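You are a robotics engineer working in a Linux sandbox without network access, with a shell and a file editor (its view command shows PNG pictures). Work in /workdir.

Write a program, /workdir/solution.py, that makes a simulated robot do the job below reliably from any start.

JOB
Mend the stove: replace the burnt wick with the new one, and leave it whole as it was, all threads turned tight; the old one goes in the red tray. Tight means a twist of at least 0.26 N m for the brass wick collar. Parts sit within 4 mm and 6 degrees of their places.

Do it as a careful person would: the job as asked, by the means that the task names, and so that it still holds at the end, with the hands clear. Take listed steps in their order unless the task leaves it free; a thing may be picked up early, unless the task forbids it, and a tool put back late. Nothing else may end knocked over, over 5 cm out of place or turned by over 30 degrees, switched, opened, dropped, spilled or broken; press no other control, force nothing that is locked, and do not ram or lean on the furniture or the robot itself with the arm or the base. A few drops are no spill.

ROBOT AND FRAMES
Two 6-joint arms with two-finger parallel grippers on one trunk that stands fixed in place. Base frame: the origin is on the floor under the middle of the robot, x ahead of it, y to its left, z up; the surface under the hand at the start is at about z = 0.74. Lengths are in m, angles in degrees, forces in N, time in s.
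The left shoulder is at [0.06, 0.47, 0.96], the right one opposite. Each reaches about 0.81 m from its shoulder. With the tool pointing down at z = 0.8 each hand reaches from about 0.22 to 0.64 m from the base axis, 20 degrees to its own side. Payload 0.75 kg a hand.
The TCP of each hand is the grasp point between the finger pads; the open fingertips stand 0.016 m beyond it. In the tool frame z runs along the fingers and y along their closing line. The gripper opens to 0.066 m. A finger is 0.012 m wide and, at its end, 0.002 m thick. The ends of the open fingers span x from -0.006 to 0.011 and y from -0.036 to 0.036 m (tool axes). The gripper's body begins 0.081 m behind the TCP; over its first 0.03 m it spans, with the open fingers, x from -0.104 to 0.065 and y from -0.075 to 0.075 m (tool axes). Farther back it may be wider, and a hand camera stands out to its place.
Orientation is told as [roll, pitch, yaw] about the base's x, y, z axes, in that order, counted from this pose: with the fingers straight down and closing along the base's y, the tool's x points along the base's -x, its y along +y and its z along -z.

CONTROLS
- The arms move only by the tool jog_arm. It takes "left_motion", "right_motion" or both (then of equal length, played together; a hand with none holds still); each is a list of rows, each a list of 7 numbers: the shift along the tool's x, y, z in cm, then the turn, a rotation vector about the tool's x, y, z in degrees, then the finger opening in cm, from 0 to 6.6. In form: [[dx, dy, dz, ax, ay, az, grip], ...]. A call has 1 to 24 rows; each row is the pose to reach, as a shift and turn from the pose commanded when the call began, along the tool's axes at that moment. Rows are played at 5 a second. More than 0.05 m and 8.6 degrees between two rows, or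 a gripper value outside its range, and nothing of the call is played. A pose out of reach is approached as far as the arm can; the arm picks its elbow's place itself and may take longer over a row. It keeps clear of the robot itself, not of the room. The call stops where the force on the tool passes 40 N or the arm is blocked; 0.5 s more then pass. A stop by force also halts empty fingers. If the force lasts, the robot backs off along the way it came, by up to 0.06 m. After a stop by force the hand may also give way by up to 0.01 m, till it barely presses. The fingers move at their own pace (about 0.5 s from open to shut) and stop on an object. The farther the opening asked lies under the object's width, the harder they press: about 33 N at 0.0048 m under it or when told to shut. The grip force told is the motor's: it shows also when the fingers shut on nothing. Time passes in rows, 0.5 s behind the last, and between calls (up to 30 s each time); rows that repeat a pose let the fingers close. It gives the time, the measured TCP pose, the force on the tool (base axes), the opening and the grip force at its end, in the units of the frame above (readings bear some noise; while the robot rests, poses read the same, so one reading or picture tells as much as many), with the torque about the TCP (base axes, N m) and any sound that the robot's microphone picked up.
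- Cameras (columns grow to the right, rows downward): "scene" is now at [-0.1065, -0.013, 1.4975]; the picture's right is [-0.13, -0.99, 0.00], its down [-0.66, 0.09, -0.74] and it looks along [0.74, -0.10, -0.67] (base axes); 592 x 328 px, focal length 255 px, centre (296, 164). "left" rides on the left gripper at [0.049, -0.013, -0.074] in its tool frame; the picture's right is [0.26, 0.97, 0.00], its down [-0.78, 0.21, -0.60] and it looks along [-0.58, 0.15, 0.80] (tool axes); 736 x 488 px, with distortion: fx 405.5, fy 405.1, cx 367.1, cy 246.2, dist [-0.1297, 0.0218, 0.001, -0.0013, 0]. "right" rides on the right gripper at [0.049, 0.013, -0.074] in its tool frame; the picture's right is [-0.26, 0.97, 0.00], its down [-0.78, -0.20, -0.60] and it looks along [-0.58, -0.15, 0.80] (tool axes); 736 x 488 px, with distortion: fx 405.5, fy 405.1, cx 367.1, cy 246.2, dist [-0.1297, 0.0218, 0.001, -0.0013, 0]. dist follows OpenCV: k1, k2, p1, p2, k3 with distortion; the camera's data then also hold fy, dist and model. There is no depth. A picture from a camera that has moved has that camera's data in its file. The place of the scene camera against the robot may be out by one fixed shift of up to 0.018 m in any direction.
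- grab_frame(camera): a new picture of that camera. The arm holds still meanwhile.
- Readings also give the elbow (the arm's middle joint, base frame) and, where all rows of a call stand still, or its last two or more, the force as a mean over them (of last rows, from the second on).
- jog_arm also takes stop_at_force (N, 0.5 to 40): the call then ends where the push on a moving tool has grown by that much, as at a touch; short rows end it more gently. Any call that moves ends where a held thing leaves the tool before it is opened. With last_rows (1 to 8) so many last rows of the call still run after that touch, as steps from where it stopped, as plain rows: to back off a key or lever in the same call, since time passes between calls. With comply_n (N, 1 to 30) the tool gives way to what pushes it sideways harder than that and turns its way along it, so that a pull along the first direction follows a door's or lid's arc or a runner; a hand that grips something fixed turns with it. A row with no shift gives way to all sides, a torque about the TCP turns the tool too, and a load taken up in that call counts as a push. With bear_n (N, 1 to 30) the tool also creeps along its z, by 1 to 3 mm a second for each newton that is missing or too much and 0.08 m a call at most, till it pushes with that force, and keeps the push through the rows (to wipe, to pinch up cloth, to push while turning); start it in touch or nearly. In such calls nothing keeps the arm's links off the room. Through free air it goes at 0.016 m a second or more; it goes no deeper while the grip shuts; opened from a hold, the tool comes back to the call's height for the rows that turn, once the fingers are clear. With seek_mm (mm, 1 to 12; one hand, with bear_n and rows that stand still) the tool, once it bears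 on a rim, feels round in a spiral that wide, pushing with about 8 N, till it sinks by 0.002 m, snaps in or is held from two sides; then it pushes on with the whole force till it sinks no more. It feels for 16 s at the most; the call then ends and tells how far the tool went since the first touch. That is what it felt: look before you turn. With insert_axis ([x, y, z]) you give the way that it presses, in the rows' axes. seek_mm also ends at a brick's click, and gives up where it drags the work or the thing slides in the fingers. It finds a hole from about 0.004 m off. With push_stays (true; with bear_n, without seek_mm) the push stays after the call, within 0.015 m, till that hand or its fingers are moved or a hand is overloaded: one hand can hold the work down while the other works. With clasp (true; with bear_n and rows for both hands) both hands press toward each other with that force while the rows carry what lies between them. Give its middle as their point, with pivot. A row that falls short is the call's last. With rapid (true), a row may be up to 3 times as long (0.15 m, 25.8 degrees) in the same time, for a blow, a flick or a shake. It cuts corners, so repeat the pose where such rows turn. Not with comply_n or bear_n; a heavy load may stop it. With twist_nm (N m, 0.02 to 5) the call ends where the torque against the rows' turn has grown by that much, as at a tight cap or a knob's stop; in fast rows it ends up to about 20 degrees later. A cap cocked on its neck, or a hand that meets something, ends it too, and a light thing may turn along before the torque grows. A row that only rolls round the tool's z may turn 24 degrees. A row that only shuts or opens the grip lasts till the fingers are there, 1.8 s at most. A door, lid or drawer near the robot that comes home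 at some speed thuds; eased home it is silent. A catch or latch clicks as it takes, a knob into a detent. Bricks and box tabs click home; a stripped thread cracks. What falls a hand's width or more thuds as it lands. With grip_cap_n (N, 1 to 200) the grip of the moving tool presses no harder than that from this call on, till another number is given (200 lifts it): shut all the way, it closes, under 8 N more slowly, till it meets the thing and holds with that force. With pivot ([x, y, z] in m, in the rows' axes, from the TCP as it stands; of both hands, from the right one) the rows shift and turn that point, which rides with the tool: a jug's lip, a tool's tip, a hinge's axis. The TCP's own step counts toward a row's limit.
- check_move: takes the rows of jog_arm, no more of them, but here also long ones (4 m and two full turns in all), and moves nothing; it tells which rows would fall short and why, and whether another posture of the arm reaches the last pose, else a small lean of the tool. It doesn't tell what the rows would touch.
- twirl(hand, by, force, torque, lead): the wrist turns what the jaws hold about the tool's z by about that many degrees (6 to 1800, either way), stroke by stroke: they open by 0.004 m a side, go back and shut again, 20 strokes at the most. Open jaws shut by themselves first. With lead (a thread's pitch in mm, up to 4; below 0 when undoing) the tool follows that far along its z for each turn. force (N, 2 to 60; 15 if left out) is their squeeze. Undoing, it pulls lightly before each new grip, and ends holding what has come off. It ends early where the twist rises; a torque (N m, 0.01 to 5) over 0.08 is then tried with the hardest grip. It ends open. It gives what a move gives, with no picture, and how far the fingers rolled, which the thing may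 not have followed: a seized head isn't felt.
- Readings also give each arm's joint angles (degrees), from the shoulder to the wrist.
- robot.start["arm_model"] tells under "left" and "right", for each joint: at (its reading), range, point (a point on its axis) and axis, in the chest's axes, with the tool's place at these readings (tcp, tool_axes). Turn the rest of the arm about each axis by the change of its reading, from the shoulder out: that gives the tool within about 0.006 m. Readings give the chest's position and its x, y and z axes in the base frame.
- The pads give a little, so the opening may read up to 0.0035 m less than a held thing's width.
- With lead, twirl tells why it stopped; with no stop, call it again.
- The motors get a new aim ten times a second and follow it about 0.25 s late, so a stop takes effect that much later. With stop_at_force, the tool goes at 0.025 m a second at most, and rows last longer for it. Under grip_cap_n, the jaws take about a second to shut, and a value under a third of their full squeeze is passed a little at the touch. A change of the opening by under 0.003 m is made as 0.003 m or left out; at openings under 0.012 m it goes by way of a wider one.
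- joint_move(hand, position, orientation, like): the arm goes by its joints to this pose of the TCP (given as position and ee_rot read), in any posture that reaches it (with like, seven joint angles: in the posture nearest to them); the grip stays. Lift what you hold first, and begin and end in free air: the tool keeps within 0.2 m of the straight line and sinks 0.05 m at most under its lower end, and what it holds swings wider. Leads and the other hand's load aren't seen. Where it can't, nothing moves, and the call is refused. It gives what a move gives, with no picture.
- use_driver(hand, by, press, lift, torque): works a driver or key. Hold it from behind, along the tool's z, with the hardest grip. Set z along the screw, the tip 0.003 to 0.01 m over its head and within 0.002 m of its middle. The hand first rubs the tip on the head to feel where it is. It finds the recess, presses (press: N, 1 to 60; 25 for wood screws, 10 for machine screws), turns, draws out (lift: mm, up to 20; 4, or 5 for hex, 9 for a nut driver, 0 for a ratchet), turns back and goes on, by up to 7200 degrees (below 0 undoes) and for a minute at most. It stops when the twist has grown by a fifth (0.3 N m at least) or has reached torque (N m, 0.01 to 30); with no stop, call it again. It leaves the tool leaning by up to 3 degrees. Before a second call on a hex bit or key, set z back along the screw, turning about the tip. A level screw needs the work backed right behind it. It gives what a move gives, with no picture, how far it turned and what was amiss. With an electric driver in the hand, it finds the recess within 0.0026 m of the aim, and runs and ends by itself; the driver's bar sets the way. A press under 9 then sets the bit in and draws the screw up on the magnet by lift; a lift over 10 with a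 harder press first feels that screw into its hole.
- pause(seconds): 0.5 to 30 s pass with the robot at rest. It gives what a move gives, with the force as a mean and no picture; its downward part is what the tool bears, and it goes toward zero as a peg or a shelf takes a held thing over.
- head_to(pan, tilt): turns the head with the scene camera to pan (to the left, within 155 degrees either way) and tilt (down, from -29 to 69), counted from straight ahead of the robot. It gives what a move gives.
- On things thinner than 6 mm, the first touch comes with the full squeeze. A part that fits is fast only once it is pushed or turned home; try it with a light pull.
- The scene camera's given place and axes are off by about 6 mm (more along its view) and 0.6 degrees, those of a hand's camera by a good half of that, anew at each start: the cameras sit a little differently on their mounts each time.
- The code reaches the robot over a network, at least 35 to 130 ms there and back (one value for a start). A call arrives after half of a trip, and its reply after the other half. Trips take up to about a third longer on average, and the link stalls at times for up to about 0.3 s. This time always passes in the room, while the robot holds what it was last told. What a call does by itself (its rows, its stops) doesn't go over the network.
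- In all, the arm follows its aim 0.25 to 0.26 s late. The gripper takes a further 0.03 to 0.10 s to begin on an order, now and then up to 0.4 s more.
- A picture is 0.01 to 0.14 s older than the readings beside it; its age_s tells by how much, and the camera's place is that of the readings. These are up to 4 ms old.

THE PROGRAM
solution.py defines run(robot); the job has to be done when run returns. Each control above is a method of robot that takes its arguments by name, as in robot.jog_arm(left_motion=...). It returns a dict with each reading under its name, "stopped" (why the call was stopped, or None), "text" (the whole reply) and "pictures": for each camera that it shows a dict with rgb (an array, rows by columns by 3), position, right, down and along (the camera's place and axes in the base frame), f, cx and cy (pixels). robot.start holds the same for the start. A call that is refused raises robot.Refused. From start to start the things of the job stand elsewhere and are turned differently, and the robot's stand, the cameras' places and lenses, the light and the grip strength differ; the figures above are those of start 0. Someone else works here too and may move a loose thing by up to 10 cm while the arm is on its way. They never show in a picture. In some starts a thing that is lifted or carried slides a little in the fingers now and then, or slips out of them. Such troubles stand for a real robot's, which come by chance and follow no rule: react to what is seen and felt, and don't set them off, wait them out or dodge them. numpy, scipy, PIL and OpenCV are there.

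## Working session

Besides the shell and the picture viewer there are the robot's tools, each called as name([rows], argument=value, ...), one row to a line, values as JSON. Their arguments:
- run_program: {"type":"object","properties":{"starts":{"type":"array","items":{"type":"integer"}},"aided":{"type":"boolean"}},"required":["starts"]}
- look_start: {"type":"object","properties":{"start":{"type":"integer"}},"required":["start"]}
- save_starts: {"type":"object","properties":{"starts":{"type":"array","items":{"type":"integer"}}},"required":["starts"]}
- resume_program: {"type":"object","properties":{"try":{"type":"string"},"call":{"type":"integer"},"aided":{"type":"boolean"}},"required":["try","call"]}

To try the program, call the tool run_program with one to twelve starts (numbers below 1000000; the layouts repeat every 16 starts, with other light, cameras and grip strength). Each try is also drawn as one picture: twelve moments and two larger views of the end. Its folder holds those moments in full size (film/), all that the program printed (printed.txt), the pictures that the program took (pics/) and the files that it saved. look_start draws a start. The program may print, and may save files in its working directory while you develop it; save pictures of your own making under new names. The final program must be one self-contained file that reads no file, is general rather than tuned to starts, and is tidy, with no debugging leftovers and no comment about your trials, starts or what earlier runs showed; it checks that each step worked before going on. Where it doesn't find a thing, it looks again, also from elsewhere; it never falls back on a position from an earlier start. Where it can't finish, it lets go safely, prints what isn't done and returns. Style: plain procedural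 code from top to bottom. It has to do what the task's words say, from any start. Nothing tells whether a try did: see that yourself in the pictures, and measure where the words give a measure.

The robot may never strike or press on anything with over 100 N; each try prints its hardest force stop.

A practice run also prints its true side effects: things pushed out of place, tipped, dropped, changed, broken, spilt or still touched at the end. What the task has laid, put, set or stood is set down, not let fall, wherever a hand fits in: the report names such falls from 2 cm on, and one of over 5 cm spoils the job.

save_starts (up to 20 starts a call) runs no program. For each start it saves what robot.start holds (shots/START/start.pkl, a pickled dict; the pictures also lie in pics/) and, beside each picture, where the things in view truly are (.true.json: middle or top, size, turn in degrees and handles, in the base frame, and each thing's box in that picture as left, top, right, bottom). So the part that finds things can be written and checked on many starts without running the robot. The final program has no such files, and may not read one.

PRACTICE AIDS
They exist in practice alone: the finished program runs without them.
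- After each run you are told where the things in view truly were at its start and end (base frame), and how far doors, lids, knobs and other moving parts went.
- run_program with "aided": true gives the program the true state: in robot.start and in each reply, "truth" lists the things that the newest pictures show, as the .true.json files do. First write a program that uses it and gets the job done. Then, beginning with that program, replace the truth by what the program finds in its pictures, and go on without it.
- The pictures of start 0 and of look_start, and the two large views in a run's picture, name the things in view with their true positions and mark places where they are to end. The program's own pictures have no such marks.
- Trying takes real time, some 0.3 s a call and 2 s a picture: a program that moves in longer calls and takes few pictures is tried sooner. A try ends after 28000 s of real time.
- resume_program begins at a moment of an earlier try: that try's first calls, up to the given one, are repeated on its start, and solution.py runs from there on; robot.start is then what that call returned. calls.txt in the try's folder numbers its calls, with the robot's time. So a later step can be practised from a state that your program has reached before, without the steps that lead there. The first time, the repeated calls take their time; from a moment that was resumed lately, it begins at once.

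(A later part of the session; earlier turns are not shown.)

```bash
cd /workdir; for f in src/30*.py src/40*.py src/50*.py; do echo "#### $f"; cat $f; done
```

```text
#### src/30_things.py
# ---------------------------------------------------------------- the things of the job

# Shapes are in mm, with z up from the tank's foot as the stove stands whole.
TANK = [turned((80, 9, 'green'), (86, 12, 'cream'), (86, 16, 'green'), (85, 17, 'green'), (85, 45, 'green'),
               (81.3, 52, 'green'), (74, 55, 'green'), (63.7, 55, 'green'), (63.7, 63, 'green'), (0, 63)),
        turned((0, 105.3, 'brass'), (10.8, 105.3, 'brass'), (10.8, 109.3, 'brass'), (0, 109.3),
               at=pose((0, 0, 0.0384), (0, -90, 0))),
        turned((0, -7.5, 'brass'), (11.8, -7.5, 'brass'), (11.8, 0, 'brass'), (0, 0),
               at=pose(turn=(0, 0, -55.2)) @ pose((-0.0983, 0, 0.0467), (0, -60, 0)))]
TUBE = [turned((25.4, 63, 'brass'), (25.4, 73.3, 'brass'), (24, 75, 'brass'), (15.3, 75, 'brass'),
               (15.3, 115.3, 'brass'), (12.7, 118, 'brass'), (10, 118, 'brass'), (8.4, 116.5, 'pit'),
               (8.4, 90, 'pit'), (0, 90))]
OLD_WICK = [turned((23.6, 75, 'steel'), (23.6, 80.3, 'steel'), (19.8, 80.3, 'brown'), (19.8, 111.3, 'black'),
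                   (19.8, 121, 'black'), (16.3, 121, 'black'), (16.3, 75, 'steel'), (23.6, 75))]
NEW_WICK = [turned((23.6, 75, 'iron'), (23.6, 80.3, 'steel'), (19.9, 80.3, 'white'), (19.9, 121, 'white'),
                   (16.3, 121, 'iron'), (16.3, 75, 'steel'), (23.6, 75))]
COLLAR = [turned((29, 64, 'brass'), (29, 85, 'brass'), (24.2, 85.8, 'brass'), (24.2, 115, 'brass'),
                 (20.9, 115, 'brown'), (20.9, 82, 'brown'), (26, 82, 'brown'), (26, 64, 'brass'), (29, 64))]
SPREADER = [turned((0, 100.3, 'iron'), (7.4, 100.3, 'iron'), (7.4, 118, 'iron'), (13.4, 118, 'black'),
                   (13.4, 131, 'iron'), (22.5, 131, 'iron'), (22.5, 138, 'iron'), (12, 139.4, 'iron'), (0, 140))]
CONE = [turned((40, 63, 'steel'), (29, 120, 'steel'), (29.1, 145.3, 'steel'), (17.8, 145.3, 'pit'),
               (17.8, 143, 'pit'), (27, 143, 'pit'), (27, 120, 'pit'), (31, 67, 'steel'), (31, 63, 'steel'), (40, 63))]
CHIMNEY = [turned((69.1, 56, 'green'), (69.1, 61.2, 'cream'), (69.1, 141.6, 'green'), (69.1, 146.2, 'cream'),
                  (69.1, 152, 'cream'), (37, 152, 'black'), (37, 163, 'black'), (33.5, 163, 'unknown'),
                  (33.5, 150, 'unknown'), (0, 150, 'unknown'), (33.5, 150, 'beige'), (66, 150, 'cream'),
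                  (66, 56, 'cream'), (69.1, 56))] + [
    box((-6.8, 6.8), (side * 66, side * 101.1), (107, 126.7), 'black') for side in (1, -1)] + [
    panel(70.0, [(21, 96), (21, 120), (15, 88), (15, 128), (5, 88), (5, 128)], 'brass'),
    panel(70.5, [(17.3, 98), (17.3, 118), (13, 92), (13, 124), (4.5, 92), (4.5, 124)], 'black')]
PLATE = [turned((38.4, 152, 'green'), (82, 152, 'green'), (82, 172, 'green'), (76.1, 172, 'unknown'),
                (76.1, 159.4, 'unknown'), (72, 159.4, 'green'), (38.4, 159.4, 'green'), (38.4, 152))]
REST = [turned((75.6, 159, 'black'), (75.6, 166.4, 'slate'), (64.4, 166.4, 'black'), (64.4, 159))] + [
    box((19.3, 73.7), (-3.4, 3.4), (166.4, 185.9), 'black', pose(turn=(0, 0, 45 + 90 * k))) for k in range(4)]
TRAY = [hull([(sx * (half - cut), sy * (half - 6 + cut), z) for half, z in ((51, 0), (55, 30)) for cut in (0, 6)
              for sx in (1, -1) for sy in (1, -1)], 'red')]

# The robot's own stand, in the base frame.
STAND_FRONT, STAND_TOP = 0.173, 0.885
STAND = [box((-150, 1000 * STAND_FRONT), (-580, 580), (600, 1000 * STAND_TOP), 'unknown')]
STAND_EDGE = np.linspace((STAND_FRONT, -0.58, STAND_TOP), (STAND_FRONT, 0.58, STAND_TOP), 100)


def new_thing(name, solids, foot, top, radius, period=0, floor=0):
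    """A thing with its frame in the middle of its foot; it looks the same after `period` degrees (0: round)."""
    solids = moved(pose((0, 0, -foot / 1000)), solids)
    edges = [edge_points(solid, 0.004)[0] - (0, 0, 2) for solid in moved(pose((0, 0, 2)), solids)]
    return Record(name=name, solids=solids, points=np.vstack([np.zeros((1, 3))] + edges), seat=foot / 1000,
                  height=(top - foot) / 1000, radius=radius / 1000, period=period, floor=floor / 1000,
                  frame=np.eye(4), known=False, fallen=False, on=None, guide=None)


def new_hold(height, width, opening, out=0, wall=False, leans=(10, 20, 30, 38, 45, 52), tilt=0, margin=0, slack=0.08):
    """A way to take a part: at `height` mm and `out` mm from its axis, where it is `width` mm thick, with some `slack`.

    The fingers open to `opening` cm; on a `wall` they close along the radius, or on the ends at a `tilt` of 90.
    The hand may lean about their closing line by one of `leans`, and keeps `margin` mm off other things.
    """
    return Record(height=height / 1000, width=width / 1000, opening=opening, out=out / 1000, wall=wall, tilt=tilt,
                  leans=(0, 20, -20, 35, -35, 50, -50) if wall else leans, margin=margin / 1000, slack=slack)


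def crosswise(height, width, opening):
    """A last resort for shifting a round part that lies awkwardly: across it, from any side."""
    return new_hold(height, width, opening, leans=(90, 70, 110, 52, 128, 35, 145), margin=-4)


def by_ends(middle, length):
    """The same, by its two ends, where the fingertips may sink into its bore."""
    return new_hold(middle, length, length / 10 + 1.4, wall=True, tilt=90, margin=-4, slack=0.25)


def new_part(thing, guide, entry, top, foot, lying=(), squeeze=200):
    """Adds its holds, and the guide that centres it from `entry` mm above its seat."""
    vars(thing).update(guide=guide, entry=entry / 1000, top=top, foot=foot, lying=lying, squeeze=squeeze, misses=[])
    return thing


def describe_things():
    w, steep = world, (0, 10, 20, 30, 38, 45, 52)
    w.tank = new_thing('tank', TANK, 0, 63, 110, period=360)
    w.tube = new_thing('wick tube', TUBE, 63, 118, 26)
    w.tray = new_thing('red tray', TRAY, 0, 30, 74, period=90, floor=4)
    w.old_wick, w.new_wick = (
        new_part(new_thing(name, solids, 75, 121, 24), w.tank, 43, new_hold(113, 38.6, 5.8),
                 new_hold(78, 43.5, 6.4, leans=steep + (70, 90)),
                 [crosswise(78, 43.5, 6.0), crosswise(110, 38.6, 5.4), by_ends(98, 45)], squeeze=20)
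        for name, solids in (('burnt wick', OLD_WICK), ('new wick', NEW_WICK)))
    w.collar = new_part(new_thing('wick collar', COLLAR, 64, 115, 29), w.tank, 33,
                        new_hold(106, 46.3, 6.4, leans=steep), new_hold(70, 57, 6.6, leans=steep + (70, 90)),
                        [crosswise(74, 57, 6.6), crosswise(102, 46.3, 6.0), by_ends(89.5, 50)])
    w.spreader = new_part(new_thing('flame spreader', SPREADER, 100.3, 140, 23), w.tank, 18,
                          new_hold(139, 43.7, 6.2), new_hold(101, 13.6, 4.0, leans=steep), [crosswise(135, 43.7, 5.8)])
    w.cone = new_part(new_thing('burner cone', CONE, 63, 145.3, 40), w.tank, 20,
                      new_hold(140, 56.6, 6.6, leans=(15, 25, 35, 45, 52)),
                      new_hold(58, 8.5, 3.2, out=35.5, wall=True), [crosswise(136, 56.6, 6.6)], squeeze=20)
    w.chimney = new_part(new_thing('chimney', CHIMNEY, 56, 163, 102, period=360), w.tank, 7,
                         new_hold(169, 3.7, 3.0, out=35, wall=True), new_hold(64, 3.1, 3.0, out=67.5, wall=True))
    w.plate = new_part(new_thing('top plate', PLATE, 152, 172, 82), w.chimney, 11,
                       new_hold(177, 5.1, 3.0, out=79, wall=True), new_hold(152.5, 43, 6.2, out=60.2, wall=True))
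    w.rest = new_part(new_thing('pan rest', REST, 159, 187, 75, period=90), w.plate, 13,
                      *(new_hold(height, 7.7, 3.0, out=32, leans=steep) for height in (184, 167)))
    w.covers = [w.spreader, w.cone, w.chimney, w.plate, w.rest]
    w.things = [w.tank, w.tube, w.tray, w.old_wick, w.new_wick, w.collar] + w.covers
    for part in [w.tube, w.old_wick, w.collar] + w.covers:
        part.on, part.frame, part.known = part.guide or w.tank, pose((0, 0, part.seat)), True


def root(thing):
    """The thing at the bottom of the pile that a thing belongs to."""
    return thing if thing.on is None else root(thing.on)


def pile(thing):
    """A thing and all that rests on it."""
    return [thing] + [rider for other in world.things if other.on is thing for rider in pile(other)]


def pile_solids(thing):
    return [solid for other in pile(thing) for solid in moved(inv(thing.frame) @ other.frame, other.solids)]


def shift_pile(thing, frame):
    """Notes a new pose for a thing, taking along what rests on it."""
    motion = frame @ inv(thing.frame)
    for other in pile(thing):
        other.frame = motion @ other.frame


def middle_of(thing):
    return apply(thing.frame, (0, 0, thing.height / 2))


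def top_of(thing):
    """The height of the pile on an upright thing."""
    return max(other.frame[2, 3] + other.height for other in pile(thing))


def extent(thing, frame):
    """The upright cylinder round a thing in this pose: x, y, radius and bottom."""
    x, y, z = apply(frame, (0, 0, thing.height / 2))
    along, across = abs(frame[2, 2]), norm(frame[:2, 2])
    return x, y, np.hypot(thing.radius, across * thing.height / 2), z - along * thing.height / 2 - across * thing.radius


def holder(thing):
    return next((arm for arm in world.arms.values() if arm.held is thing), None)


def obstacles(without=None):
    """Points on the edges of the things that are in no hand; a lost thing is spread over where it may be."""
    clouds = [STAND_EDGE]
    for thing in world.things:
        if thing is not without and not holder(thing):
            points = apply(thing.frame, thing.points)
            clouds.append(points if root(thing).known else (points[::7, None, None] + 0.045 * square(2)).reshape(-1, 3))
    return np.vstack(clouds)


def overlap(part, frame, around, margin=0.006):
    """How far a part at frame must rise to be above the table and the points that lie within margin of it."""
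    x, y, radius, bottom = extent(part, frame)
    return around[norm(around[:, :2] - (x, y), axis=1) < radius + margin, 2].max(initial=world.table) - bottom


def lose(thing, fallen):
    """Notes that a thing is not where it was thought to be."""
    thing.known, thing.fallen, thing.on = False, fallen, None


#### src/40_kin.py
# ---------------------------------------------------------------- arm model

STRAIGHT_ELBOW = 13.0
ARM_LENGTH = 0.606      # from the shoulder to the wrist


def arm_links(start, hand):
    """The six joints' axes and the tool's pose at one set of joint angles, in the base frame."""
    model = start['arm_model'][hand]
    chest = pose(start['chest position'], Rotation.from_matrix(np.transpose(start['chest axes'])).as_matrix())
    real = [k for k, axis in enumerate(model['axis']) if norm(axis) > 0.5]
    tcp = pose(model['tcp'], Rotation.from_matrix(np.transpose(model['tool_axes'])).as_matrix())
    return dict(real=real, at=np.array(model['at'])[real], range=np.array(model['range'])[real],
                points=apply(chest, np.array(model['point'])[real]),
                axes=unit(np.array(model['axis'])[real]) @ chest[:3, :3].T, tool=chest @ tcp)


def forward(links, angles):
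    """The tool's pose at these joint angles, with each joint's point and axis there."""
    turns = Rotation.from_rotvec(links['axes'] * (angles - links['at'])[:, None], degrees=True).as_matrix()
    frame, points, axes = np.eye(4), [], []
    for point, axis, turn in zip(links['points'], links['axes'], turns):
        points.append(apply(frame, point))
        axes.append(frame[:3, :3] @ axis)
        frame = frame @ pose(point - turn @ point, turn)
    return frame @ links['tool'], np.array(points), np.array(axes)


def inverse(links, goal, angles):
    """Joint angles near the given ones that put the tool at goal; None if there are none."""
    angles = np.array(angles, float)
    for _ in range(30):
        frame, points, axes = forward(links, angles)
        shift, turn = gap_between(frame, goal)
        if norm(shift) < 2e-5 and norm(turn) < 0.01:
            return angles
        slopes = np.c_[np.cross(axes, frame[:3, 3] - points), 0.2 * axes].T
        step = np.degrees(np.linalg.solve(slopes.T @ slopes + 1e-6 * np.eye(6),
                                          slopes.T @ np.r_[shift, 0.2 * np.radians(turn)]))
        angles += step * min(1, 15 / np.abs(step).max())
        angles[2] = max(angles[2], STRAIGHT_ELBOW)
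    return None


#### src/50_move.py
# ---------------------------------------------------------------- moving

DOWN = np.diag([-1.0, 1.0, -1.0])                           # the tool's axes with the fingers straight down
FRICTION = np.array([0.30, 0.65, 0.35, 0.12, 0.15, 0.15])   # degrees by which a moving joint trails its command
SAG = np.array([0, 2.1, 1.7, 1.5, 1.5, 0])                  # degrees that a joint gives per metre of lever
SAG_FORCE = 10.0                                            # the load (N) at the tool that would give as much
OPEN = 6.6
CLEARANCE = 0.02


def read_pose(reply, hand):
    turn = Rotation.from_euler('xyz', reply[hand + '_ee_rot'], degrees=True).as_matrix()
    return pose(reply[hand + '_position'], turn @ DOWN)


def camera_pose(picture):
    axes = np.transpose([picture['right'], picture['down'], picture['along']])
    return pose(picture['position'], Rotation.from_matrix(axes).as_matrix())


def new_arm(start, hand):
    side = 1 if hand == 'left' else -1
    mount = inv(read_pose(start, hand)) @ camera_pose(start['pictures'][hand])
    mount[:3, 3] = 0.0486, -0.013 * side, -0.0743
    arm = Record(name=hand, side=side, links=arm_links(start, hand), mount=mount, offsets=np.zeros(6),
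                 shift=np.zeros(3), calibrated=False, resting=False, opening=OPEN, held=None)
    take_reading(arm, start)
    rebase(arm)
    return arm


def take_reading(arm, reply):
    """Notes the joint angles (refined by the finer pose reading), the finger gap and the torque."""
    angles = np.array(reply[arm.name + '_joint angles'])[arm.links['real']]
    frame, points, axes = forward(arm.links, angles)
    shift, turn = gap_between(frame, read_pose(reply, arm.name))
    slopes = np.c_[np.cross(axes, frame[:3, 3] - points), 0.5 * axes].T
    arm.angles = angles + np.degrees(np.linalg.solve(slopes.T @ slopes + 0.2 * np.eye(6),
                                                     slopes.T @ np.r_[shift, 0.5 * np.radians(turn)]))
    arm.gap = reply[arm.name + '_finger_gap']
    arm.torque = np.array(reply[arm.name + '_ft_torque'])
    if arm.held:
        arm.held.frame = tool(arm) @ inv(arm.grip)


def call(control, **arguments):
    """Uses a control of the robot and notes the readings of its reply."""
    try:
        reply = getattr(world.robot, control)(**arguments)
    except world.robot.Refused as refusal:
        raise Trouble(f'{control} was refused: {refusal}')
    for arm in world.arms.values():
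        take_reading(arm, reply)
    return reply


def sag(arm, angles):
    """Degrees by which each joint's command has to lead it against gravity, less what it is to push down."""
    frame, points, axes = forward(arm.links, angles)
    levers = (np.cross(frame[:3, 3] - points, [0, 0, 1.0]) * axes).sum(1)
    return levers * SAG * (1 - arm.push / SAG_FORCE) + arm.trim


def rebase(arm):
    """After a move that the robot ended by itself, takes the command to be where the arm rests."""
    arm.trim, arm.push = np.zeros(6), 0
    arm.command = arm.angles + sag(arm, arm.angles)
    arm.aim = arm.angles.copy()


def tool_at(arm, angles):
    return pose(arm.shift) @ forward(arm.links, angles + arm.offsets)[0]


def tool(arm):
    """Where the tool truly is, by the calibrated arm model."""
    return tool_at(arm, arm.angles)


def shoulder(arm):
    return arm.links['points'][1]


def heading_to(arm, place):
    return bearing(place - shoulder(arm))


def hand_pose(position, yaw=0.0, lean=0.0, spin=0.0):
    """Tool pose with the fingers leaning forward by `lean` toward the heading `yaw`, spun about themselves."""
    return pose(position, Rotation.from_euler('ZYZ', [yaw, -lean, spin], degrees=True).as_matrix() @ DOWN)


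def angles_for(arm, goal, near, spare=0):
    """The joint readings near these that put the tool at goal with so many degrees to spare, or None."""
    angles = inverse(arm.links, pose(-arm.shift) @ goal, near + arm.offsets)
    if angles is None:
        return None
    angles = angles - arm.offsets
    low, high = arm.links['range'].T
    low = np.maximum(low, (-180, -180, STRAIGHT_ELBOW + 2, -180, 3, -180))
    high = np.minimum(high, (180, 180, 180, 180, 123, 180))
    return angles if np.all((angles > low + 1 + spare) & (angles < high - 1 - spare)) else None


def posture(arm, goal):
    """Joint readings for goal with the elbow up and the wrist bent forward, or None."""
    wrist = apply(goal, (0, 0, -0.2)) - shoulder(arm)
    if norm(wrist) > ARM_LENGTH + 0.025:
        return None
    bend, drop = np.degrees(np.arccos([min(norm(wrist) / ARM_LENGTH, 0.99), wrist[2] / norm(wrist)]))
    seed = np.array([-arm.side * bearing(wrist), drop - bend - STRAIGHT_ELBOW, STRAIGHT_ELBOW + 2 * bend, 0, 90, 0])
    frame, _, axes = forward(arm.links, seed)
    seed[3] = turn_about(axes[3], frame[:3, 2], goal[:3, 2])
    seed[4] = np.degrees(np.arccos(np.clip(-arm.side * axes[3] @ goal[:3, 2], -1, 1)))
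    frame, _, axes = forward(arm.links, seed)
    seed[5] = turn_about(axes[5], frame[:3, 0], goal[:3, 0])
    return angles_for(arm, goal, seed, spare=3)


def reachable(arm, goal, spare=0.002):
    """Whether the tool gets there with so many metres to spare."""
    beyond = pose(spare * toward(heading_to(arm, goal[:3, 3]))) @ goal
    return posture(arm, beyond) is not None and posture(arm, goal) is not None


def row_count(frame, goal, step):
    """How many rows of `step` metres, or of a turn to match, lie between two poses."""
    shift, turn = gap_between(frame, goal)
    return max(norm(shift) / step, norm(turn) / min(8, 280 * step))


def play(arm, commands, **options):
    """Sends joint commands as rows of jog_arm; gives why the robot stopped them, if it did."""
    queue = [arm.command]
    for angles in commands:
        count = row_count(forward(arm.links, queue[-1])[0], forward(arm.links, angles)[0], 0.045)
        queue.extend(np.linspace(queue[-1], angles, int(count) + 2)[1:])
    arm.resting = False
    for first in range(1, len(queue), 24):
        chunk = queue[first:first + 24]
        origin = inv(forward(arm.links, arm.command)[0])
        steps = [origin @ forward(arm.links, angles)[0] for angles in chunk]
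        rows = [np.r_[100 * step[:3, 3], turn_of(step), arm.opening].tolist() for step in steps]
        reply = call('jog_arm', **{arm.name + '_motion': rows}, **options)
        arm.command = chunk[-1]
        stopped = reply['stopped'] or any('out of reach' in key for key in reply)
        if stopped:
            call('pause', seconds=1)
            rebase(arm)
        check_hold(arm)
        if stopped:
            return stopped
    return None


def check_hold(arm):
    """Notices a part that has left the fingers; one that is on its thread may have dragged the tank along."""
    part = arm.held
    if part and arm.gap < arm.hold.width / 2:
        arm.held = None
        if part.on:
            centre_on_guide(part)
            lose(root(part), fallen=False)
            move(arm, backed(tool(arm), STANDOFF))
        else:
            part.frame = raised(part.frame, min(0, overlap(part, part.frame, obstacles(part))))
            lose(part, fallen=True)
        raise Trouble(f'the {part.name} slipped out of the fingers')


def follow(arm, path, **options):
    """Plays a joint path, leading each joint by its friction, and leaves the command mid-way in the dead band."""
    ways = np.clip(np.diff(np.vstack([arm.angles, path[1:]]), axis=0) / 0.08, -1, 1)
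    commands = [angles + sag(arm, angles) + FRICTION * way for angles, way in zip(path[1:], ways)]
    rest = path[-1] + sag(arm, path[-1])
    commands += [rest + FRICTION * np.where(ways[-1] < 0, -1, 1) * k for k in (1, 1, -0.9, -0.9, 0)]
    arm.aim = path[-1]
    return play(arm, commands, **options)


def settle(arm, within, gains=(0.8, 0.5, 0.35, 0.25, 0.25, 0.25)):
    """Corrects the command, ever more gently, till the tool is within so many metres of its aim, or nearly so."""
    for count, gain in enumerate(gains):
        shift, turn = gap_between(tool(arm), tool_at(arm, arm.aim))
        if norm(shift * (1, 1, 0.6)) + 0.02 * np.radians(norm(turn)) < within + 0.0003 * max(count - 2, 0):
            return
        arm.trim = np.clip(arm.trim + gain * (arm.aim - arm.angles), -4, 4)
        if follow(arm, np.array([arm.aim, arm.aim])):
            return


def move(arm, *goals, step=0.01, **options):
    """Straight moves of the tool through the goals, `step` metres a row; gives why they were stopped."""
    path = [arm.aim]
    for goal in goals:
        here = tool_at(arm, path[-1])
        shift, turn = gap_between(here, goal)
        count = int(row_count(here, goal, step)) + 1
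        for k in np.arange(1, count + 1) / count:
            axes = pose(turn=k * turn)[:3, :3] @ here[:3, :3]
            path.append(angles_for(arm, pose(here[:3, 3] + k * shift, axes), path[-1]))
            if path[-1] is None:
                raise Trouble(f'the {arm.name} hand cannot reach {np.round(goal[:3, 3], 3)}')
    return follow(arm, np.array(path), **options)


def press(arm, force):
    """Pushes straight down with about so many newtons, till told otherwise."""
    arm.push = force
    play(arm, [arm.aim + sag(arm, arm.aim)] * 2)


def roll(arm, degrees, step=22.0, **options):
    """Turns the wrist alone, anticlockwise seen from behind the hand; gives why it was stopped."""
    count = int(abs(degrees) / step) + 1
    for first in range(0, count, 22):
        turns = degrees / count * np.arange(1, min(count - first, 22) + 1)
        rows = [[0, 0, 0, 0, 0, -turn, arm.opening] for turn in np.r_[turns, turns[-1], turns[-1]]]
        stopped = call('jog_arm', **{arm.name + '_motion': rows}, **options)['stopped']
        arm.command, arm.aim = (angles + [0, 0, 0, 0, 0, arm.side * turns[-1]] for angles in (arm.command, arm.aim))
        if stopped:
            rebase(arm)
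        check_hold(arm)
        if stopped:
            return stopped
    return None


def set_fingers(arm, opening, force=200):
    arm.opening = opening
    play(arm, [arm.command] * 4, grip_cap_n=force)


def hand_balls(frame, opening):
    """Balls (x, y, z, radius) that take in the fingers, the gripper's body and its camera."""
    half = opening / 200
    balls = np.array([ball for side in (1, -1) for ball in (
        (0.003, side * half, 0.009, 0.008), (0.003, side * (half + 0.008), -0.02, 0.015),
        (0.003, side * (half + 0.014), -0.055, 0.025), (0, side * 0.05, -0.11, 0.033),
        (0.049, side * 0.013, -0.074, 0.018), (0.044, side * 0.015, -0.09, 0.022),
        (-0.08, side * 0.025, -0.105, 0.026), (0, 0, -0.16, 0.045))])
    return np.c_[apply(frame, balls[:, :3]), balls[:, 3]]


def shortfall(arm, angles, opening, around, margin):
    """How far the arm at these angles must rise to clear the table and the points around it by margin."""
    frame, joints, _ = forward(arm.links, angles + arm.offsets)
    forearm = np.c_[np.linspace(joints[2], joints[4], 5) + arm.shift, [0.04] * 5]
    balls = np.vstack([hand_balls(pose(arm.shift) @ frame, opening), forearm])
    radii = balls[:, 3] + margin
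    inside = radii[:, None] ** 2 - cdist(balls[:, :2], around[:, :2], 'sqeuclidean')
    over = np.where(inside > 0, around[:, 2] + np.sqrt(np.abs(inside)), 0).max(1)
    return (np.maximum(over, world.table + radii) - balls[:, 2]).max()


def rise_needed(arm, angles, around):
    """How far the arm at these angles, with what it holds, must rise to pass everything safely."""
    margin = CLEARANCE - 0.002 + 0.012 * world.knocks
    rise = shortfall(arm, angles, max(arm.opening, 100 * arm.gap), around, margin)
    if arm.held:
        rise = max(rise, overlap(arm.held, tool_at(arm, angles) @ inv(arm.grip), around, margin) + margin)
    return rise


def travel(arm, goal):
    """Swings the arm to goal, clear of all known things; a load is kept as low as they allow."""
    end = None if goal is None else posture(arm, goal)
    if end is None:
        raise Trouble(f'the {arm.name} hand cannot reach its next pose')
    path, around, load = np.linspace(arm.aim, end, 30), obstacles(), arm.held
    for sweep in range(3):
        places = np.array([tool_at(arm, angles)[:3, 3] for angles in path])
        rise = np.array([rise_needed(arm, angles, around) for angles in path])
        sinks = np.r_[False, [bool(load) and sweep == 0] * (len(path) - 2), False]
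        needed = places[:, 2] + np.where(sinks, rise + 0.005, np.maximum(rise, 0))
        wanted = (needed - norm(places[:, None, :2] - places[:, :2], axis=2)).max(1)
        wanted = wanted if load else np.maximum(wanted, places[:, 2])
        swing = np.degrees((wanted - places[:, 2]) / norm((places - shoulder(arm))[:, :2], axis=1))
        path = path + np.outer(swing, [0, -1, 0, 0, 1, 0])
        path[:, 4] = np.clip(path[:, 4], 10, max(118, arm.aim[4]))
    path = np.vstack([arm.aim, path, end])
    frames = [tool_at(arm, angles) for angles in path]
    way = np.cumsum([0] + [row_count(a, b, 0.025 if load else 0.036) + 1e-6 for a, b in zip(frames, frames[1:])])
    pace = np.minimum(1, 0.4 * (1 + np.minimum(np.arange(int(way[-1]) + 3), np.arange(int(way[-1]) + 3)[::-1])))
    marks = np.cumsum(np.r_[0, pace]) / pace.sum() * way[-1]
    if follow(arm, np.transpose([np.interp(marks, way, joint) for joint in path.T])):
        world.knocks += 1
        raise (Trouble if world.knocks < 4 else GiveUp)(f'the {arm.name} arm was stopped on its way')


def go_to_rest(arm):
    """Brings an empty hand to its own side, high up and out of the head camera's view of the table."""
    if not arm.resting:
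        arm.opening = OPEN
        travel(arm, hand_pose(shoulder(arm) + (0.30, 0.03 * arm.side, 0.09), 0, 12))
        arm.resting = True


def other_arm(arm):
    return next(other for other in world.arms.values() if other is not arm)


def nearest_arm(thing):
    return min(world.arms.values(), key=lambda arm: norm(middle_of(thing) - shoulder(arm)))
```

```bash
cd /workdir; cat src/60*.py
```

```text
# ---------------------------------------------------------------- looking

SEEN = 0.35     # the share of a model's edges that must match for the thing to count as seen
SURE = 0.47     # the same where it was not expected just so
FAINT = 0.27    # and where it is all but certain to be there


def finger_cover(gap):
    """Solids, in the tool's frame, that take in all of the fingers that the hand camera can see."""
    wedge = [(9, -1, 17), (-3, -1, 17), (9, 2.7, 17), (-3, 2.7, 17), (-21, -1, -70), (-21, 30, -70),
             (20.5, 27, -40), (20.5, -1, -40), (19.5, 30, -70)]
    knuckle = [(x, y, z) for x, z in ((18, -34), (25, -38), (28.5, -45), (27, -53), (18, -70), (5, -70))
               for y in (2, 27)]
    return both_fingers(wedge, 'unknown', gap) + both_fingers(knuckle, 'unknown', gap)


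def both_fingers(corners, colour, gap):
    return [hull([(x, side * y, z) for x, y, z in corners], colour, pose((0, side * gap / 2, 0))) for side in (1, -1)]


def look(arm):
    """A picture of the hand camera, with its pose and what hides parts of it."""
    view = prepare(world.robot.grab_frame(camera=arm.name)['pictures'][arm.name])
    view.update(pose=tool(arm) @ arm.mount, cover=moved(inv(arm.mount), finger_cover(arm.gap)))
    return view


def look_from_head(pan, tilt):
    for arm in world.arms.values():
        if not arm.held:
            go_to_rest(arm)
    call('head_to', pan=pan, tilt=tilt)
    picture = world.robot.grab_frame(camera='scene')['pictures']['scene']
    return dict(prepare(picture), pose=pose(world.head_error) @ camera_pose(picture), cover=[])


def viewing_pose(arm, target, distance, lean=0, turn=0, spin=0):
    """A pose within reach, as near as may be to the one asked for, from which the hand camera faces target."""
    for scale, more in product((1, 0.85, 1.2, 0.7, 1.45), (0, 10, 20, 30, -15, -30, -45)):
        axes = hand_pose((0, 0, 0), heading_to(arm, target) + turn, lean + more, spin)
        camera = axes @ arm.mount
        eye = target - scale * distance * camera[:3, 2]
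        goal = pose(eye - camera[:3, 3]) @ axes
        hidden = np.interp(STAND_TOP, (target[2], eye[2]), (target[0], eye[0])) < STAND_FRONT + 0.02
        if not hidden and reachable(arm, goal) and shortfall(arm, posture(arm, goal), OPEN, obstacles(), CLEARANCE) < 0:
            return goal
    return None


def look_at(arm, target, distance, **way):
    arm.opening = OPEN
    goal = viewing_pose(arm, target, distance, **way)
    if goal is None:
        raise Trouble(f'the {arm.name} hand cannot get a view of {np.round(target, 2)}')
    go_to_rest(other_arm(arm))
    travel(arm, goal)
    return look(arm)


def seen_from(view, frame, solids, others):
    """Solids at frame, all that may hide them, and the way up, in the camera's frame."""
    camera = inv(view['pose'])
    return moved(camera @ frame, solids), view['cover'] + moved(camera, others), camera[:3, 2]


def locate(view, solids, frame, free, others=(), tries=3):
    """Fits solids that lie near frame; `free` are twists in the base frame. Gives the fit, with the new frame."""
    camera = inv(view['pose'])
    turns = free[:, 3:] @ camera[:3, :3].T
    twists = np.c_[free[:, :3] @ camera[:3, :3].T + np.cross(camera[:3, 3], turns), turns]
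    result = fit(view, *seen_from(view, frame, solids, others), twists, (camera @ frame)[:3, 3], tries)
    result['frame'] = view['pose'] @ result['motion'] @ camera @ frame
    return result


def surroundings(without):
    """The solids, in the base frame, of all known things but these; the tray counts only up to its floor."""
    return STAND + [solid for thing in world.things if root(thing).known and thing not in without
                    for solid in moved(raised(thing.frame, thing.floor and thing.floor - thing.height), thing.solids)]


def in_sight(view, solids, frame, others):
    return len(visible_edges(view, *seen_from(view, frame, solids, others))[0]) >= 30


def observe(view, thing, shifts, turns, frame=None, least=SEEN):
    """Measures a thing, with what rests on it, near where it should be: True, False, or None if it is hidden."""
    frame = thing.frame if frame is None else frame
    solids, others = pile_solids(thing), surroundings(pile(thing))
    if not in_sight(view, solids, frame, others):
        return None
    result = locate(view, solids, frame, freedoms(pose(apply(frame, (0, 0, thing.height / 2))), shifts, turns), others)
    if result['share'] < least:
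        return False
    shift_pile(thing, result['frame'])
    return True


def flat_on_table(thing):
    return pose((*thing.frame[:2, 3], world.table), (0, 0, bearing(thing.frame[:, 0])))


def observe_standing(view, thing, shift=0.006):
    """Measures a thing that stands flat on the table."""
    return observe(view, thing, (shift, shift, 0.0015), (0.4, 0.4, 3 if thing.period else 0), flat_on_table(thing))


def still_standing(view, thing, shift):
    """The same from a poor angle or from afar, where a shift of a few millimetres is put down to the view."""
    before = thing.frame
    seen = observe_standing(view, thing, shift)
    if norm(thing.frame[:2, 3] - before[:2, 3]) < 0.005:
        shift_pile(thing, before)
    return seen is not False


def is_missing(view, part):
    """Whether a part that is partly covered fails to show where it should."""
    others, free = surroundings([part]), freedoms(pose(middle_of(part)), 0.0015, (1, 1, 2))
    return in_sight(view, part.solids, part.frame, others) and (
        locate(view, part.solids, part.frame, free, others)['share'] < SEEN + 0.05)


def observe_held(view, arm, room=0.0):
    """Measures how the held part sits in the fingers, where it may have slid or swivelled; tells whether it shows."""
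    part, hand, fits = arm.held, tool(arm), []
    slides = [(slide, 0, 2) for slide in (0.006, 0.012, 0.018)]
    swivels = [(0, swivel, 2) for swivel in (-12, 12, -24, 24)]
    for slide, swivel, scale in [(0, 0, 1), (0, 0, 3)] + slides + swivels:
        frame = raised(hand @ pose(turn=(0, swivel, 0)) @ inv(arm.grip), -slide)
        free = freedoms(hand, np.hypot(np.array([0.002, 0.001, 0.002]) * scale, room), np.array([2, 3, 2]) * scale)
        fits.append(locate(view, part.solids, frame, free, surroundings([part])))
        if fits[0]['share'] > SURE + 0.1:
            break
    best = max(fits, key=lambda result: result['share'] + 0.08 * (result is fits[0]))
    shows = best['share'] > (SEEN + 0.05 if best is fits[0] else SURE)
    if shows:
        part.frame = best['frame']
        arm.grip = inv(part.frame) @ hand
    return shows


def is_round(solid):
    return 'points' in solid and norm(solid['at'][:2, 2:]) < 0.005


def best_yaw(view, solids, frame, period):
    """Turns a frame about its own axis till the handles, knobs and bars among the solids match best."""
    odd, plain = [s for s in solids if not is_round(s)], [s for s in solids if is_round(s)]

    def match(yaw):
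        points, normals, steps = visible_edges(view, *seen_from(view, spun(frame, yaw), odd, moved(frame, plain)))
        shown = response(view, 'coarse', project(view, points)[:, None], normals, steps) if len(points) else 0
        return np.sum(np.tanh(shown / 0.2) - 0.2) - abs(yaw) / 60

    return spun(frame, max(np.arange(-period / 2, period / 2, 2.5), key=match))


# ---------------------------------------------------------------- calibrating

def calibrate_mount(arm):
    """Finds the camera's place on the hand from the open fingers, held over bare table."""
    tips = [(x, y, z) for xs, width, z in (((7.9, -1.9), 1.7, 16), ((14.5, -8.6), 15.2, -16))
            for x in xs for y in (0, width)]
    shafts = [(x, y, z) for xs, width, z in (((15.5, -9.6), 16, -14), ((30, -20), 36, -60))
              for x in xs for y in (-1, width)]
    for spot in islice(free_spots(0.1, [arm], (0.45, arm.side * 0.3)), 3):
        view = look_at(arm, spot.frame[:3, 3], 0.22)
        fits = []
        for depth in (-0.005, 0, 0.005):
            guess = pose((0, 0, depth)) @ inv(arm.mount)
            result = fit(view, moved(guess, both_fingers(tips, 'black', arm.gap)),
                         moved(guess, both_fingers(shafts, 'unknown', arm.gap)), np.array([0, 0, -1.0]),
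                         freedoms(np.eye(4), 0.003, 0.3), guess[:3, 3])
            fits.append((result['share'], inv(result['motion'] @ guess)))
        share, mount = max(fits, key=lambda pair: pair[0])
        if share > 0.45:
            arm.mount = mount
            return
    raise GiveUp(f'the {arm.name} camera does not show its fingers')


def solve_calibration(arm, sightings, stove, stove_fixed):
    """Joint offsets, stove pose and camera mount that best explain how the hand camera saw the stove.

    Also gives how far the sightings miss, in their usual errors, and which of them misses most.
    """
    def unpack(x):
        place = pose(stove[:3, 3] + x[9:12], (0, 0, bearing(stove[:, 0]) + x[12]))
        return x[:6], x[6:9], place, arm.mount @ pose(x[13:16], x[16:])

    def misses(x):
        offsets, shift, place, mount = unpack(x)
        out, drift = [], []
        for angles, seen in sightings:
            frame = pose(shift) @ forward(arm.links, angles + offsets)[0]
            gap, turn = gap_between(frame @ mount @ seen, place)
            out += [gap / 0.0007, turn / (0.2, 0.2, 0.4)]
            drift.append(frame[:3, 3] - forward(arm.links, angles)[0][:3, 3])
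        out += [offsets / (0.5, 0.5, 0.5, 3, 3, 3), x[13:] / (0.0004, 0.0004, 0.0015, 0.3, 0.3, 0.3),
                [(place[2, 3] - world.table) / 0.003], x[9:13] / (0.0003, 0.0003, 0.0003, 0.3) * stove_fixed]
        return np.concatenate(out + [np.mean(drift, 0) / 0.004])

    scale = [1] * 6 + [0.003] * 6 + [1] + [0.001] * 3 + [0.3] * 3
    solution = least_squares(misses, np.zeros(19), loss='soft_l1', f_scale=2, x_scale=scale)
    worst = norm(solution.fun[:6 * len(sightings)].reshape(-1, 6), axis=1).argmax()
    return unpack(solution.x), np.sqrt(np.mean(solution.fun ** 2)), worst


def sight_stove(view, first):
    """The stove's pose as an uncalibrated arm sees it, or None."""
    tank = world.tank
    solids, frame, others = pile_solids(tank), tank.frame, surroundings(pile(tank))
    about = pose(view['pose'][:3, 3])
    wide = np.vstack([freedoms(about, 0.012, 2.5), freedoms(frame, 0, (0, 0, 2))])
    result = locate(view, [s for s in solids if is_round(s) or not first], frame, wide, others, tries=6)
    frame = best_yaw(view, solids, result['frame'], 360) if first else result['frame']
    for _ in range(3):
        result = locate(view, solids, frame, freedoms(frame, 0.003, (1.5, 1.5, 3)), others)
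        frame = result['frame']
    return frame if result['share'] > SEEN else None


def calibrate(arm):
    """Learns where this hand and its camera truly are, from several views of the stove."""
    if arm.calibrated:
        return
    tank, sightings = world.tank, []
    stove_fixed = any(other.calibrated for other in world.arms.values())
    calibrate_mount(arm)
    ways = [(10, 30, 0), (-5, 0, 0), (20, 0, 0), (8, -30, 0), (15, 0, -80), (15, 15, 40), (25, -15, 0), (5, 15, -40)]
    for lean, turn, spin in ways * 2:
        top = top_of(tank)
        target = np.r_[tank.frame[:2, 3], world.table + 0.6 * (top - world.table)]
        way = dict(lean=lean, turn=turn * arm.side, spin=spin * arm.side)
        if viewing_pose(arm, target, 0.29, **way) is None:
            continue
        view = look_at(arm, target, 0.29, **way)
        frame = sight_stove(view, first=not sightings and not stove_fixed)
        if frame is None:
            continue
        sightings.append((arm.angles.copy(), inv(view['pose']) @ frame))
        stove = tank.frame if stove_fixed else frame
        (arm.offsets, arm.shift, stove, mount), miss, worst = solve_calibration(arm, sightings, stove, stove_fixed)
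        shift_pile(tank, stove)
        if len(sightings) >= (3 if stove_fixed else 5):
            if miss < 1.5:
                arm.mount, arm.calibrated = mount, True
                world.table = world.table if stove_fixed else stove[2, 3]
                return
            del sightings[worst]
    raise GiveUp(f'the {arm.name} arm could not be calibrated on the stove')


# ---------------------------------------------------------------- finding

HEAD_VIEWS = (0, 48), (25, 42), (-25, 42), (10, 58)
WORK_AREA = np.array([0.45, 0.0])


def tipped(thing, tilt, yaw):
    """The thing's frame when it is tilted so far toward the heading yaw, with its middle at the origin."""
    return pose(turn=(0, 0, yaw)) @ pose(turn=(0, tilt, 0)) @ pose((0, 0, -thing.height / 2))


def resting_pose(thing, tilt, yaw):
    """The same, standing on the origin."""
    body = thing.solids[0]
    outline = np.insert(body['points'], 1, 0, axis=1)
    lowest = apply(tipped(thing, tilt, 0) @ body['at'], outline)[:, 2].min()
    return raised(tipped(thing, tilt, yaw), max(-lowest, thing.height / 2 * abs(np.cos(np.radians(tilt)))))


def spins(thing, frames):
    """These frames, each in the turns about its own axis that a search must try for a square or four-barred thing."""
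    return [spun(frame, yaw) for frame in frames for yaw in (range(0, 90, 15) if thing.period == 90 else [0])]


def attitudes(thing):
    """The ways in which a thing may rest on the table."""
    ways = [np.eye(4)]
    if thing.fallen:
        lying = min(range(55, 110), key=lambda tilt: apply(resting_pose(thing, tilt, 0), (0, 0, thing.height / 2))[2])
        ways.append(resting_pose(thing, 180, 0))
        ways += [resting_pose(thing, lying, yaw) for yaw in range(0, 360, 20) if thing.height > 0.03]
    return spins(thing, ways)


def on_table(place):
    return STAND_FRONT < place[0] < world.far_edge


def slants(patch, blur):
    """How clearly, and in which direction, each pixel of a patch lies on an edge, whatever its colours."""
    patch = np.asarray(patch, np.float32)
    sharp, smooth = (cv2.GaussianBlur(patch, (0, 0), sigma) for sigma in (blur, 4))
    down, right = np.gradient(sharp @ OPPONENT.T, axis=(0, 1))
    doubled = ((right + 1j * down) ** 2).sum(2) / (smooth.mean(2) + 0.3 * patch.mean() + 1) ** 2
    doubled /= np.abs(doubled) + 0.002
    return np.dstack([doubled.real, doubled.imag]).astype(np.float32)


def fan(centre, step, count):
    """A square grid of points, `step` apart, that lie round centre on a sphere about the camera."""
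    across = unit(np.cross((0, 1, 0), centre))
    offsets = square(count) @ (step * np.array([across, np.cross(unit(centre), across), (0, 0, 0)]))
    angles = norm(offsets, axis=2, keepdims=True) / norm(centre)
    return centre * np.cos(angles) + offsets * np.sinc(angles / np.pi)


def scan(view, model, frames, side, nearer=np.inf):
    """Compares a square of the view with the model's looks at each frame; gives likeness, frame and line of sight.

    Known things hide the view where they are nearer than `nearer`.
    """
    camera = inv(view['pose'])
    step, half = model.size / 14, 18
    centre = apply(camera @ frames[0], model.middle)
    grid = fan(centre, step, half + int(0.7 * side / step))
    pixels = project(view, grid).astype(np.float32)
    zoom = step * view['focal'][0] / centre[2]
    patch = cv2.remap(cv2.GaussianBlur(view['rgb'], (0, 0), 0.4 * zoom), pixels, None, cv2.INTER_LINEAR,
                      borderMode=cv2.BORDER_REPLICATE)
    rays = (grid / np.maximum(grid[..., 2:], 1e-3))[::2, ::2]
    depths = cast(view['cover'] + moved(camera, model.others), rays.reshape(-1, 3), camera[:3, 2])[0]
    hidden = maximum_filter(depths.reshape(rays.shape[:2]) * norm(rays, axis=2) < nearer, 2)
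    hidden = hidden.repeat(2, 0).repeat(2, 1)[:len(grid), :len(grid)]
    seen = slants(patch, 0.8) * (in_picture(view, pixels) & ~hidden)[..., None]
    for frame in frames:
        rays = fan(apply(camera @ frame, model.middle), step, half).reshape(-1, 3)
        depths, colours = cast(moved(camera @ frame, model.solids), rays / rays[:, 2:], camera[:3, 2])
        outline = maximum_filter(np.isfinite(depths).reshape(2 * half + 1, -1), 5).astype(np.float32)
        expected = slants(np.nan_to_num(colours, nan=40).reshape(*outline.shape, 3), np.hypot(0.9, 0.7 / zoom))
        expected *= outline[..., None]
        energy = cv2.matchTemplate((seen ** 2).sum(2), outline, cv2.TM_CCORR) + 0.1 * outline.sum()
        scores = cv2.matchTemplate(seen, expected, cv2.TM_CCORR) / (norm(expected) + 1e-6) / np.sqrt(energy)
        for row, column in np.argwhere((scores == maximum_filter(scores, 9)) & (scores > 0.15)):
            yield scores[row, column], frame, view['pose'][:3, :3] @ grid[row + half, column + half]


def likeliest(guesses, count):
    return sorted(guesses, key=lambda guess: -guess[0])[:count]


def scattered(guesses, eye, model):
    """The likeliest guesses along each of the few likeliest lines of sight."""
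    chosen = []
    for count in (16, 10, 6, 4)[:len(guesses)]:
        sights = np.array([unit(apply(guess[1], model.middle) - eye) for guess in guesses])
        best = max(range(len(guesses)), key=lambda k: guesses[k][0])
        near = norm(sights - sights[best], axis=1) < model.size / norm(guesses[best][1][:3, 3] - eye)
        chosen += likeliest(compress(guesses, near), count)
        guesses = list(compress(guesses, ~near))
        if not guesses:
            break
    return chosen


def guess_on_table(view, thing, model, centre, span):
    """Poses on the table within `span` of centre that look like the thing, with their freedoms."""
    eye, centre, ways = view['pose'][:3, 3], np.r_[centre[:2], world.table], attitudes(thing)
    side, upright, lying, upturned = 0.2 * norm(centre - eye), [], [], []
    for cell in centre + side * square(int(span / side + 0.5)).reshape(-1, 3):
        shown = in_picture(view, project(view, apply(inv(view['pose']), cell)), -20)
        if shown and any(on_table(cell + (k * side / 2, 0, 0)) for k in (-1, 1)):
            for likeness, frame, sight in scan(view, model, [pose(cell) @ way for way in ways], side):
                middle = apply(frame, model.middle)
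                place = eye + sight * (middle[2] - eye[2]) / sight[2]
                if np.abs(place - middle).max() < 0.65 * side and on_table(place):
                    kind = (upright, lying, upturned)[round(tilt_of(frame) / 90)]
                    turns = (1, 1, 6) if kind is upright else (3, 3, 8)
                    free = freedoms(pose(place), (model.size / 12, model.size / 12, 0.003), turns)
                    kind.append((likeness, pose(place - middle) @ frame, free))
    return likeliest(upright, 4) + likeliest(lying, 9) + likeliest(upturned, 4)


def guess_leaning(view, part, model, centre, span):
    """Poses on or against other things within `span` of centre that look like the part, with their freedoms."""
    eye, around, guesses = view['pose'][:3, 3], obstacles(part)[len(STAND_EDGE):], []
    aim, depth = unit(centre - eye), eye[2] - world.table
    ways = spins(part, [tipped(part, tilt, yaw) for tilt in range(0, 181, 20)
                        for yaw in np.linspace(0, 360, int(18 * np.sin(np.radians(tilt))) + 1, endpoint=False)])
    for distance in np.hypot(depth, norm((centre - eye)[:2]) + span) / 1.12 ** np.arange(10):
        frames = [pose(eye + distance * aim) @ way for way in ways]
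        for likeness, frame, sight in scan(view, model, frames, span + model.size, distance - model.size / 3):
            place = eye + sight
            if likeness > 0.25 and place[2] > world.table + 0.01 and cdist([place], around).min() < model.size:
                swing = np.degrees(np.arccos(min(aim @ unit(sight), 1))) * unit(np.cross(aim, sight))
                frame = pose(eye, swing) @ pose(-eye) @ frame
                if overlap(part, frame, around, 0) > -0.015:
                    about = pose(place, view['pose'][:3, :3])
                    guesses.append((likeness, frame, freedoms(about, (model.size / 10, model.size / 10, 0.012), 8)))
    return scattered(guesses, eye, model)


def is_other_wick(thing, frame):
    """Whether a find of one wick is only the other one."""
    other = {world.old_wick: world.new_wick, world.new_wick: world.old_wick}.get(thing)
    return bool(other) and norm(apply(frame, (0, 0, thing.height / 2)) - middle_of(other)) < 0.03


def ranked(fits):
    return sorted(fits, key=lambda result: -result['share'] - result['likeness'])


def search(view, thing, centre, span):
    """Where a thing may have come to rest within `span` of centre: different fits, the best first."""
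    solids = pile_solids(thing)
    top = max((inv(thing.frame) @ other.frame)[2, 3] + other.height for other in pile(thing))
    model = Record(solids=[solid for solid in solids if is_round(solid) or thing.period == 90],
                   others=surroundings(pile(thing)), middle=np.array([0, 0, top / 2]),
                   size=np.hypot(thing.radius, top / 2))
    guesses = guess_on_table(view, thing, model, centre, span)
    if thing.fallen and view['cover']:
        guesses += guess_leaning(view, thing, model, centre, span)
        guesses += [(0.65, seat, freedoms(seat, 0.004, 4)) for seat in spins(thing, [place_on(thing, thing.guide)])]
    results = []
    for result in ranked(dict(locate(view, model.solids, frame, free, model.others, 1), likeness=likeness, free=free)
                         for likeness, frame, free in guesses):
        ends = [apply(other['frame'], [(0, 0, 0), (0, 0, 0.05)]) for other in [result] + results]
        new = all(norm(other - ends[0], axis=1).max() > 0.01 for other in ends[1:])
        if new and result['count'] > 4 and len(results) < 10 and not is_other_wick(thing, result['frame']):
            results.append(result)
    for result in results:
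        if thing.period and any(map(is_round, solids)):
            result['frame'] = best_yaw(view, solids, result['frame'], thing.period)
        result.update(locate(view, solids, result['frame'], result['free'], model.others))
    least = SURE + 0.05 if view['cover'] and not thing.fallen else SEEN
    return ranked(result for result in results if result['share'] > least and result['count'] > 6)


def survey():
    """Notes roughly where the head camera shows the stove, the tray and the new wick."""
    wanted = [world.tank, world.tray, world.new_wick]
    for pan, tilt in HEAD_VIEWS:
        view = look_from_head(pan, tilt)
        for thing in wanted:
            for result in [] if thing.known else search(view, thing, WORK_AREA, 0.75)[:1]:
                shift_pile(thing, result['frame'])
                thing.known = True
        if all(thing.known for thing in wanted):
            return
    if not world.tank.known:
        raise GiveUp('the stove is nowhere to be seen')


def triangulate(part, frame, first, second):
    """Fits a part in two views by turns, free to slide along the other's line of sight; gives the last two fits."""
    fits = [dict(frame=frame)]
    for view, other, scale in ((second, first, 3), (first, second, 1.5), (second, first, 1)):
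        about = pose(apply(fits[-1]['frame'], (0, 0, part.height / 2)), other['pose'][:3, :3])
        free = freedoms(about, (0.003, 0.003, 0.004 * scale), 2 * scale)
        fits.append(locate(view, part.solids, fits[-1]['frame'], free, surroundings([part])))
    return fits[-2:]


def look_again(arm, part, first, frames):
    """Tries the likely frames of a fallen part, place by place, in a view from another side; gives one or None."""
    middle, last = (0, 0, part.height / 2), part.frame
    for _ in range(3):
        if not frames:
            break
        part.frame, place = frames[0], apply(frames[0], middle)
        turns = (turn for turn in (-50, 50, -25, 25, 0) if viewing_pose(arm, place, 0.26, turn=turn) is not None)
        views = [look_at(arm, place, 0.26, turn=turn) for turn in islice(turns, 1)]
        part.frame = last
        near = [norm(apply(frame, middle) - place) < 0.07 for frame in frames]
        pairs = [triangulate(part, frame, first, second) for frame in compress(frames, near) for second in views]
        for pair in sorted(pairs, key=lambda pair: -sum(result['evidence'] for result in pair)):
            shares = [result['share'] * (result['count'] > 6) for result in pair]
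            if min(shares) > SEEN and sum(shares) > 1 and not is_other_wick(part, pair[1]['frame']):
                return pair[1]['frame']
        frames = list(compress(frames, np.logical_not(near)))
    return None


def note_found(thing, frame):
    """Takes a thing's pose; a part that has landed on its seat or on its foot no longer counts as fallen."""
    alike = [spun(frame, yaw) for yaw in range(0, 360, thing.period or 10)]
    shift_pile(thing, min(alike, key=lambda other: norm(gap_between(thing.frame, other)[1])))
    thing.known = True
    if thing.fallen and is_seated(thing):
        thing.on, thing.fallen = thing.guide, False
        centre_on_guide(thing)
    elif tilt_of(frame) < 4 and abs(frame[2, 3] - world.table) < 0.004:
        thing.fallen = False


def inspect(thing, place, span, distance):
    """Searches round a place with a hand camera; tells whether the thing is there."""
    place = np.r_[place[:2], max(place[2], world.table + thing.height / 2)]
    for arm in sorted(world.arms.values(), key=lambda arm: norm(place - shoulder(arm)) - 0.25 * arm.calibrated):
        if viewing_pose(arm, place, distance) is not None:
            calibrate(arm)
            view = look_at(arm, place, distance)
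            if thing.fallen:
                still_standing(view, world.tank, 0.006)
            frames = [result['frame'] for result in search(view, thing, place, span)]
            frame = look_again(arm, thing, view, frames) if thing.fallen else next(iter(frames), None)
            if frame is not None:
                note_found(thing, frame)
            break
    return thing.known


def find(thing):
    """Looks for a lost thing: round its last place, then with the head, then all over the table."""
    if on_table(middle_of(thing)) and inspect(thing, middle_of(thing), 0.16, 0.32):
        return
    thing.fallen = thing.guide is not None
    for pan, tilt in HEAD_VIEWS[:2]:
        for result in search(look_from_head(pan, tilt), thing, WORK_AREA, 0.75)[:2]:
            if inspect(thing, result['frame'][:3, 3], 0.06, 0.28):
                return
    x, y, _ = world.tank.frame[:3, 3]
    places = [np.array([ahead, y + aside, 0]) for ahead in np.linspace(STAND_FRONT + 0.07, x + 0.03, 3)
              for aside in np.arange(-3, 4) * 0.19]
    for place in sorted(places, key=lambda place: norm((place - middle_of(thing))[:2])):
        if inspect(thing, place, 0.16, 0.34):
            return
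    raise GiveUp(f'the {thing.name} is nowhere to be found')
```

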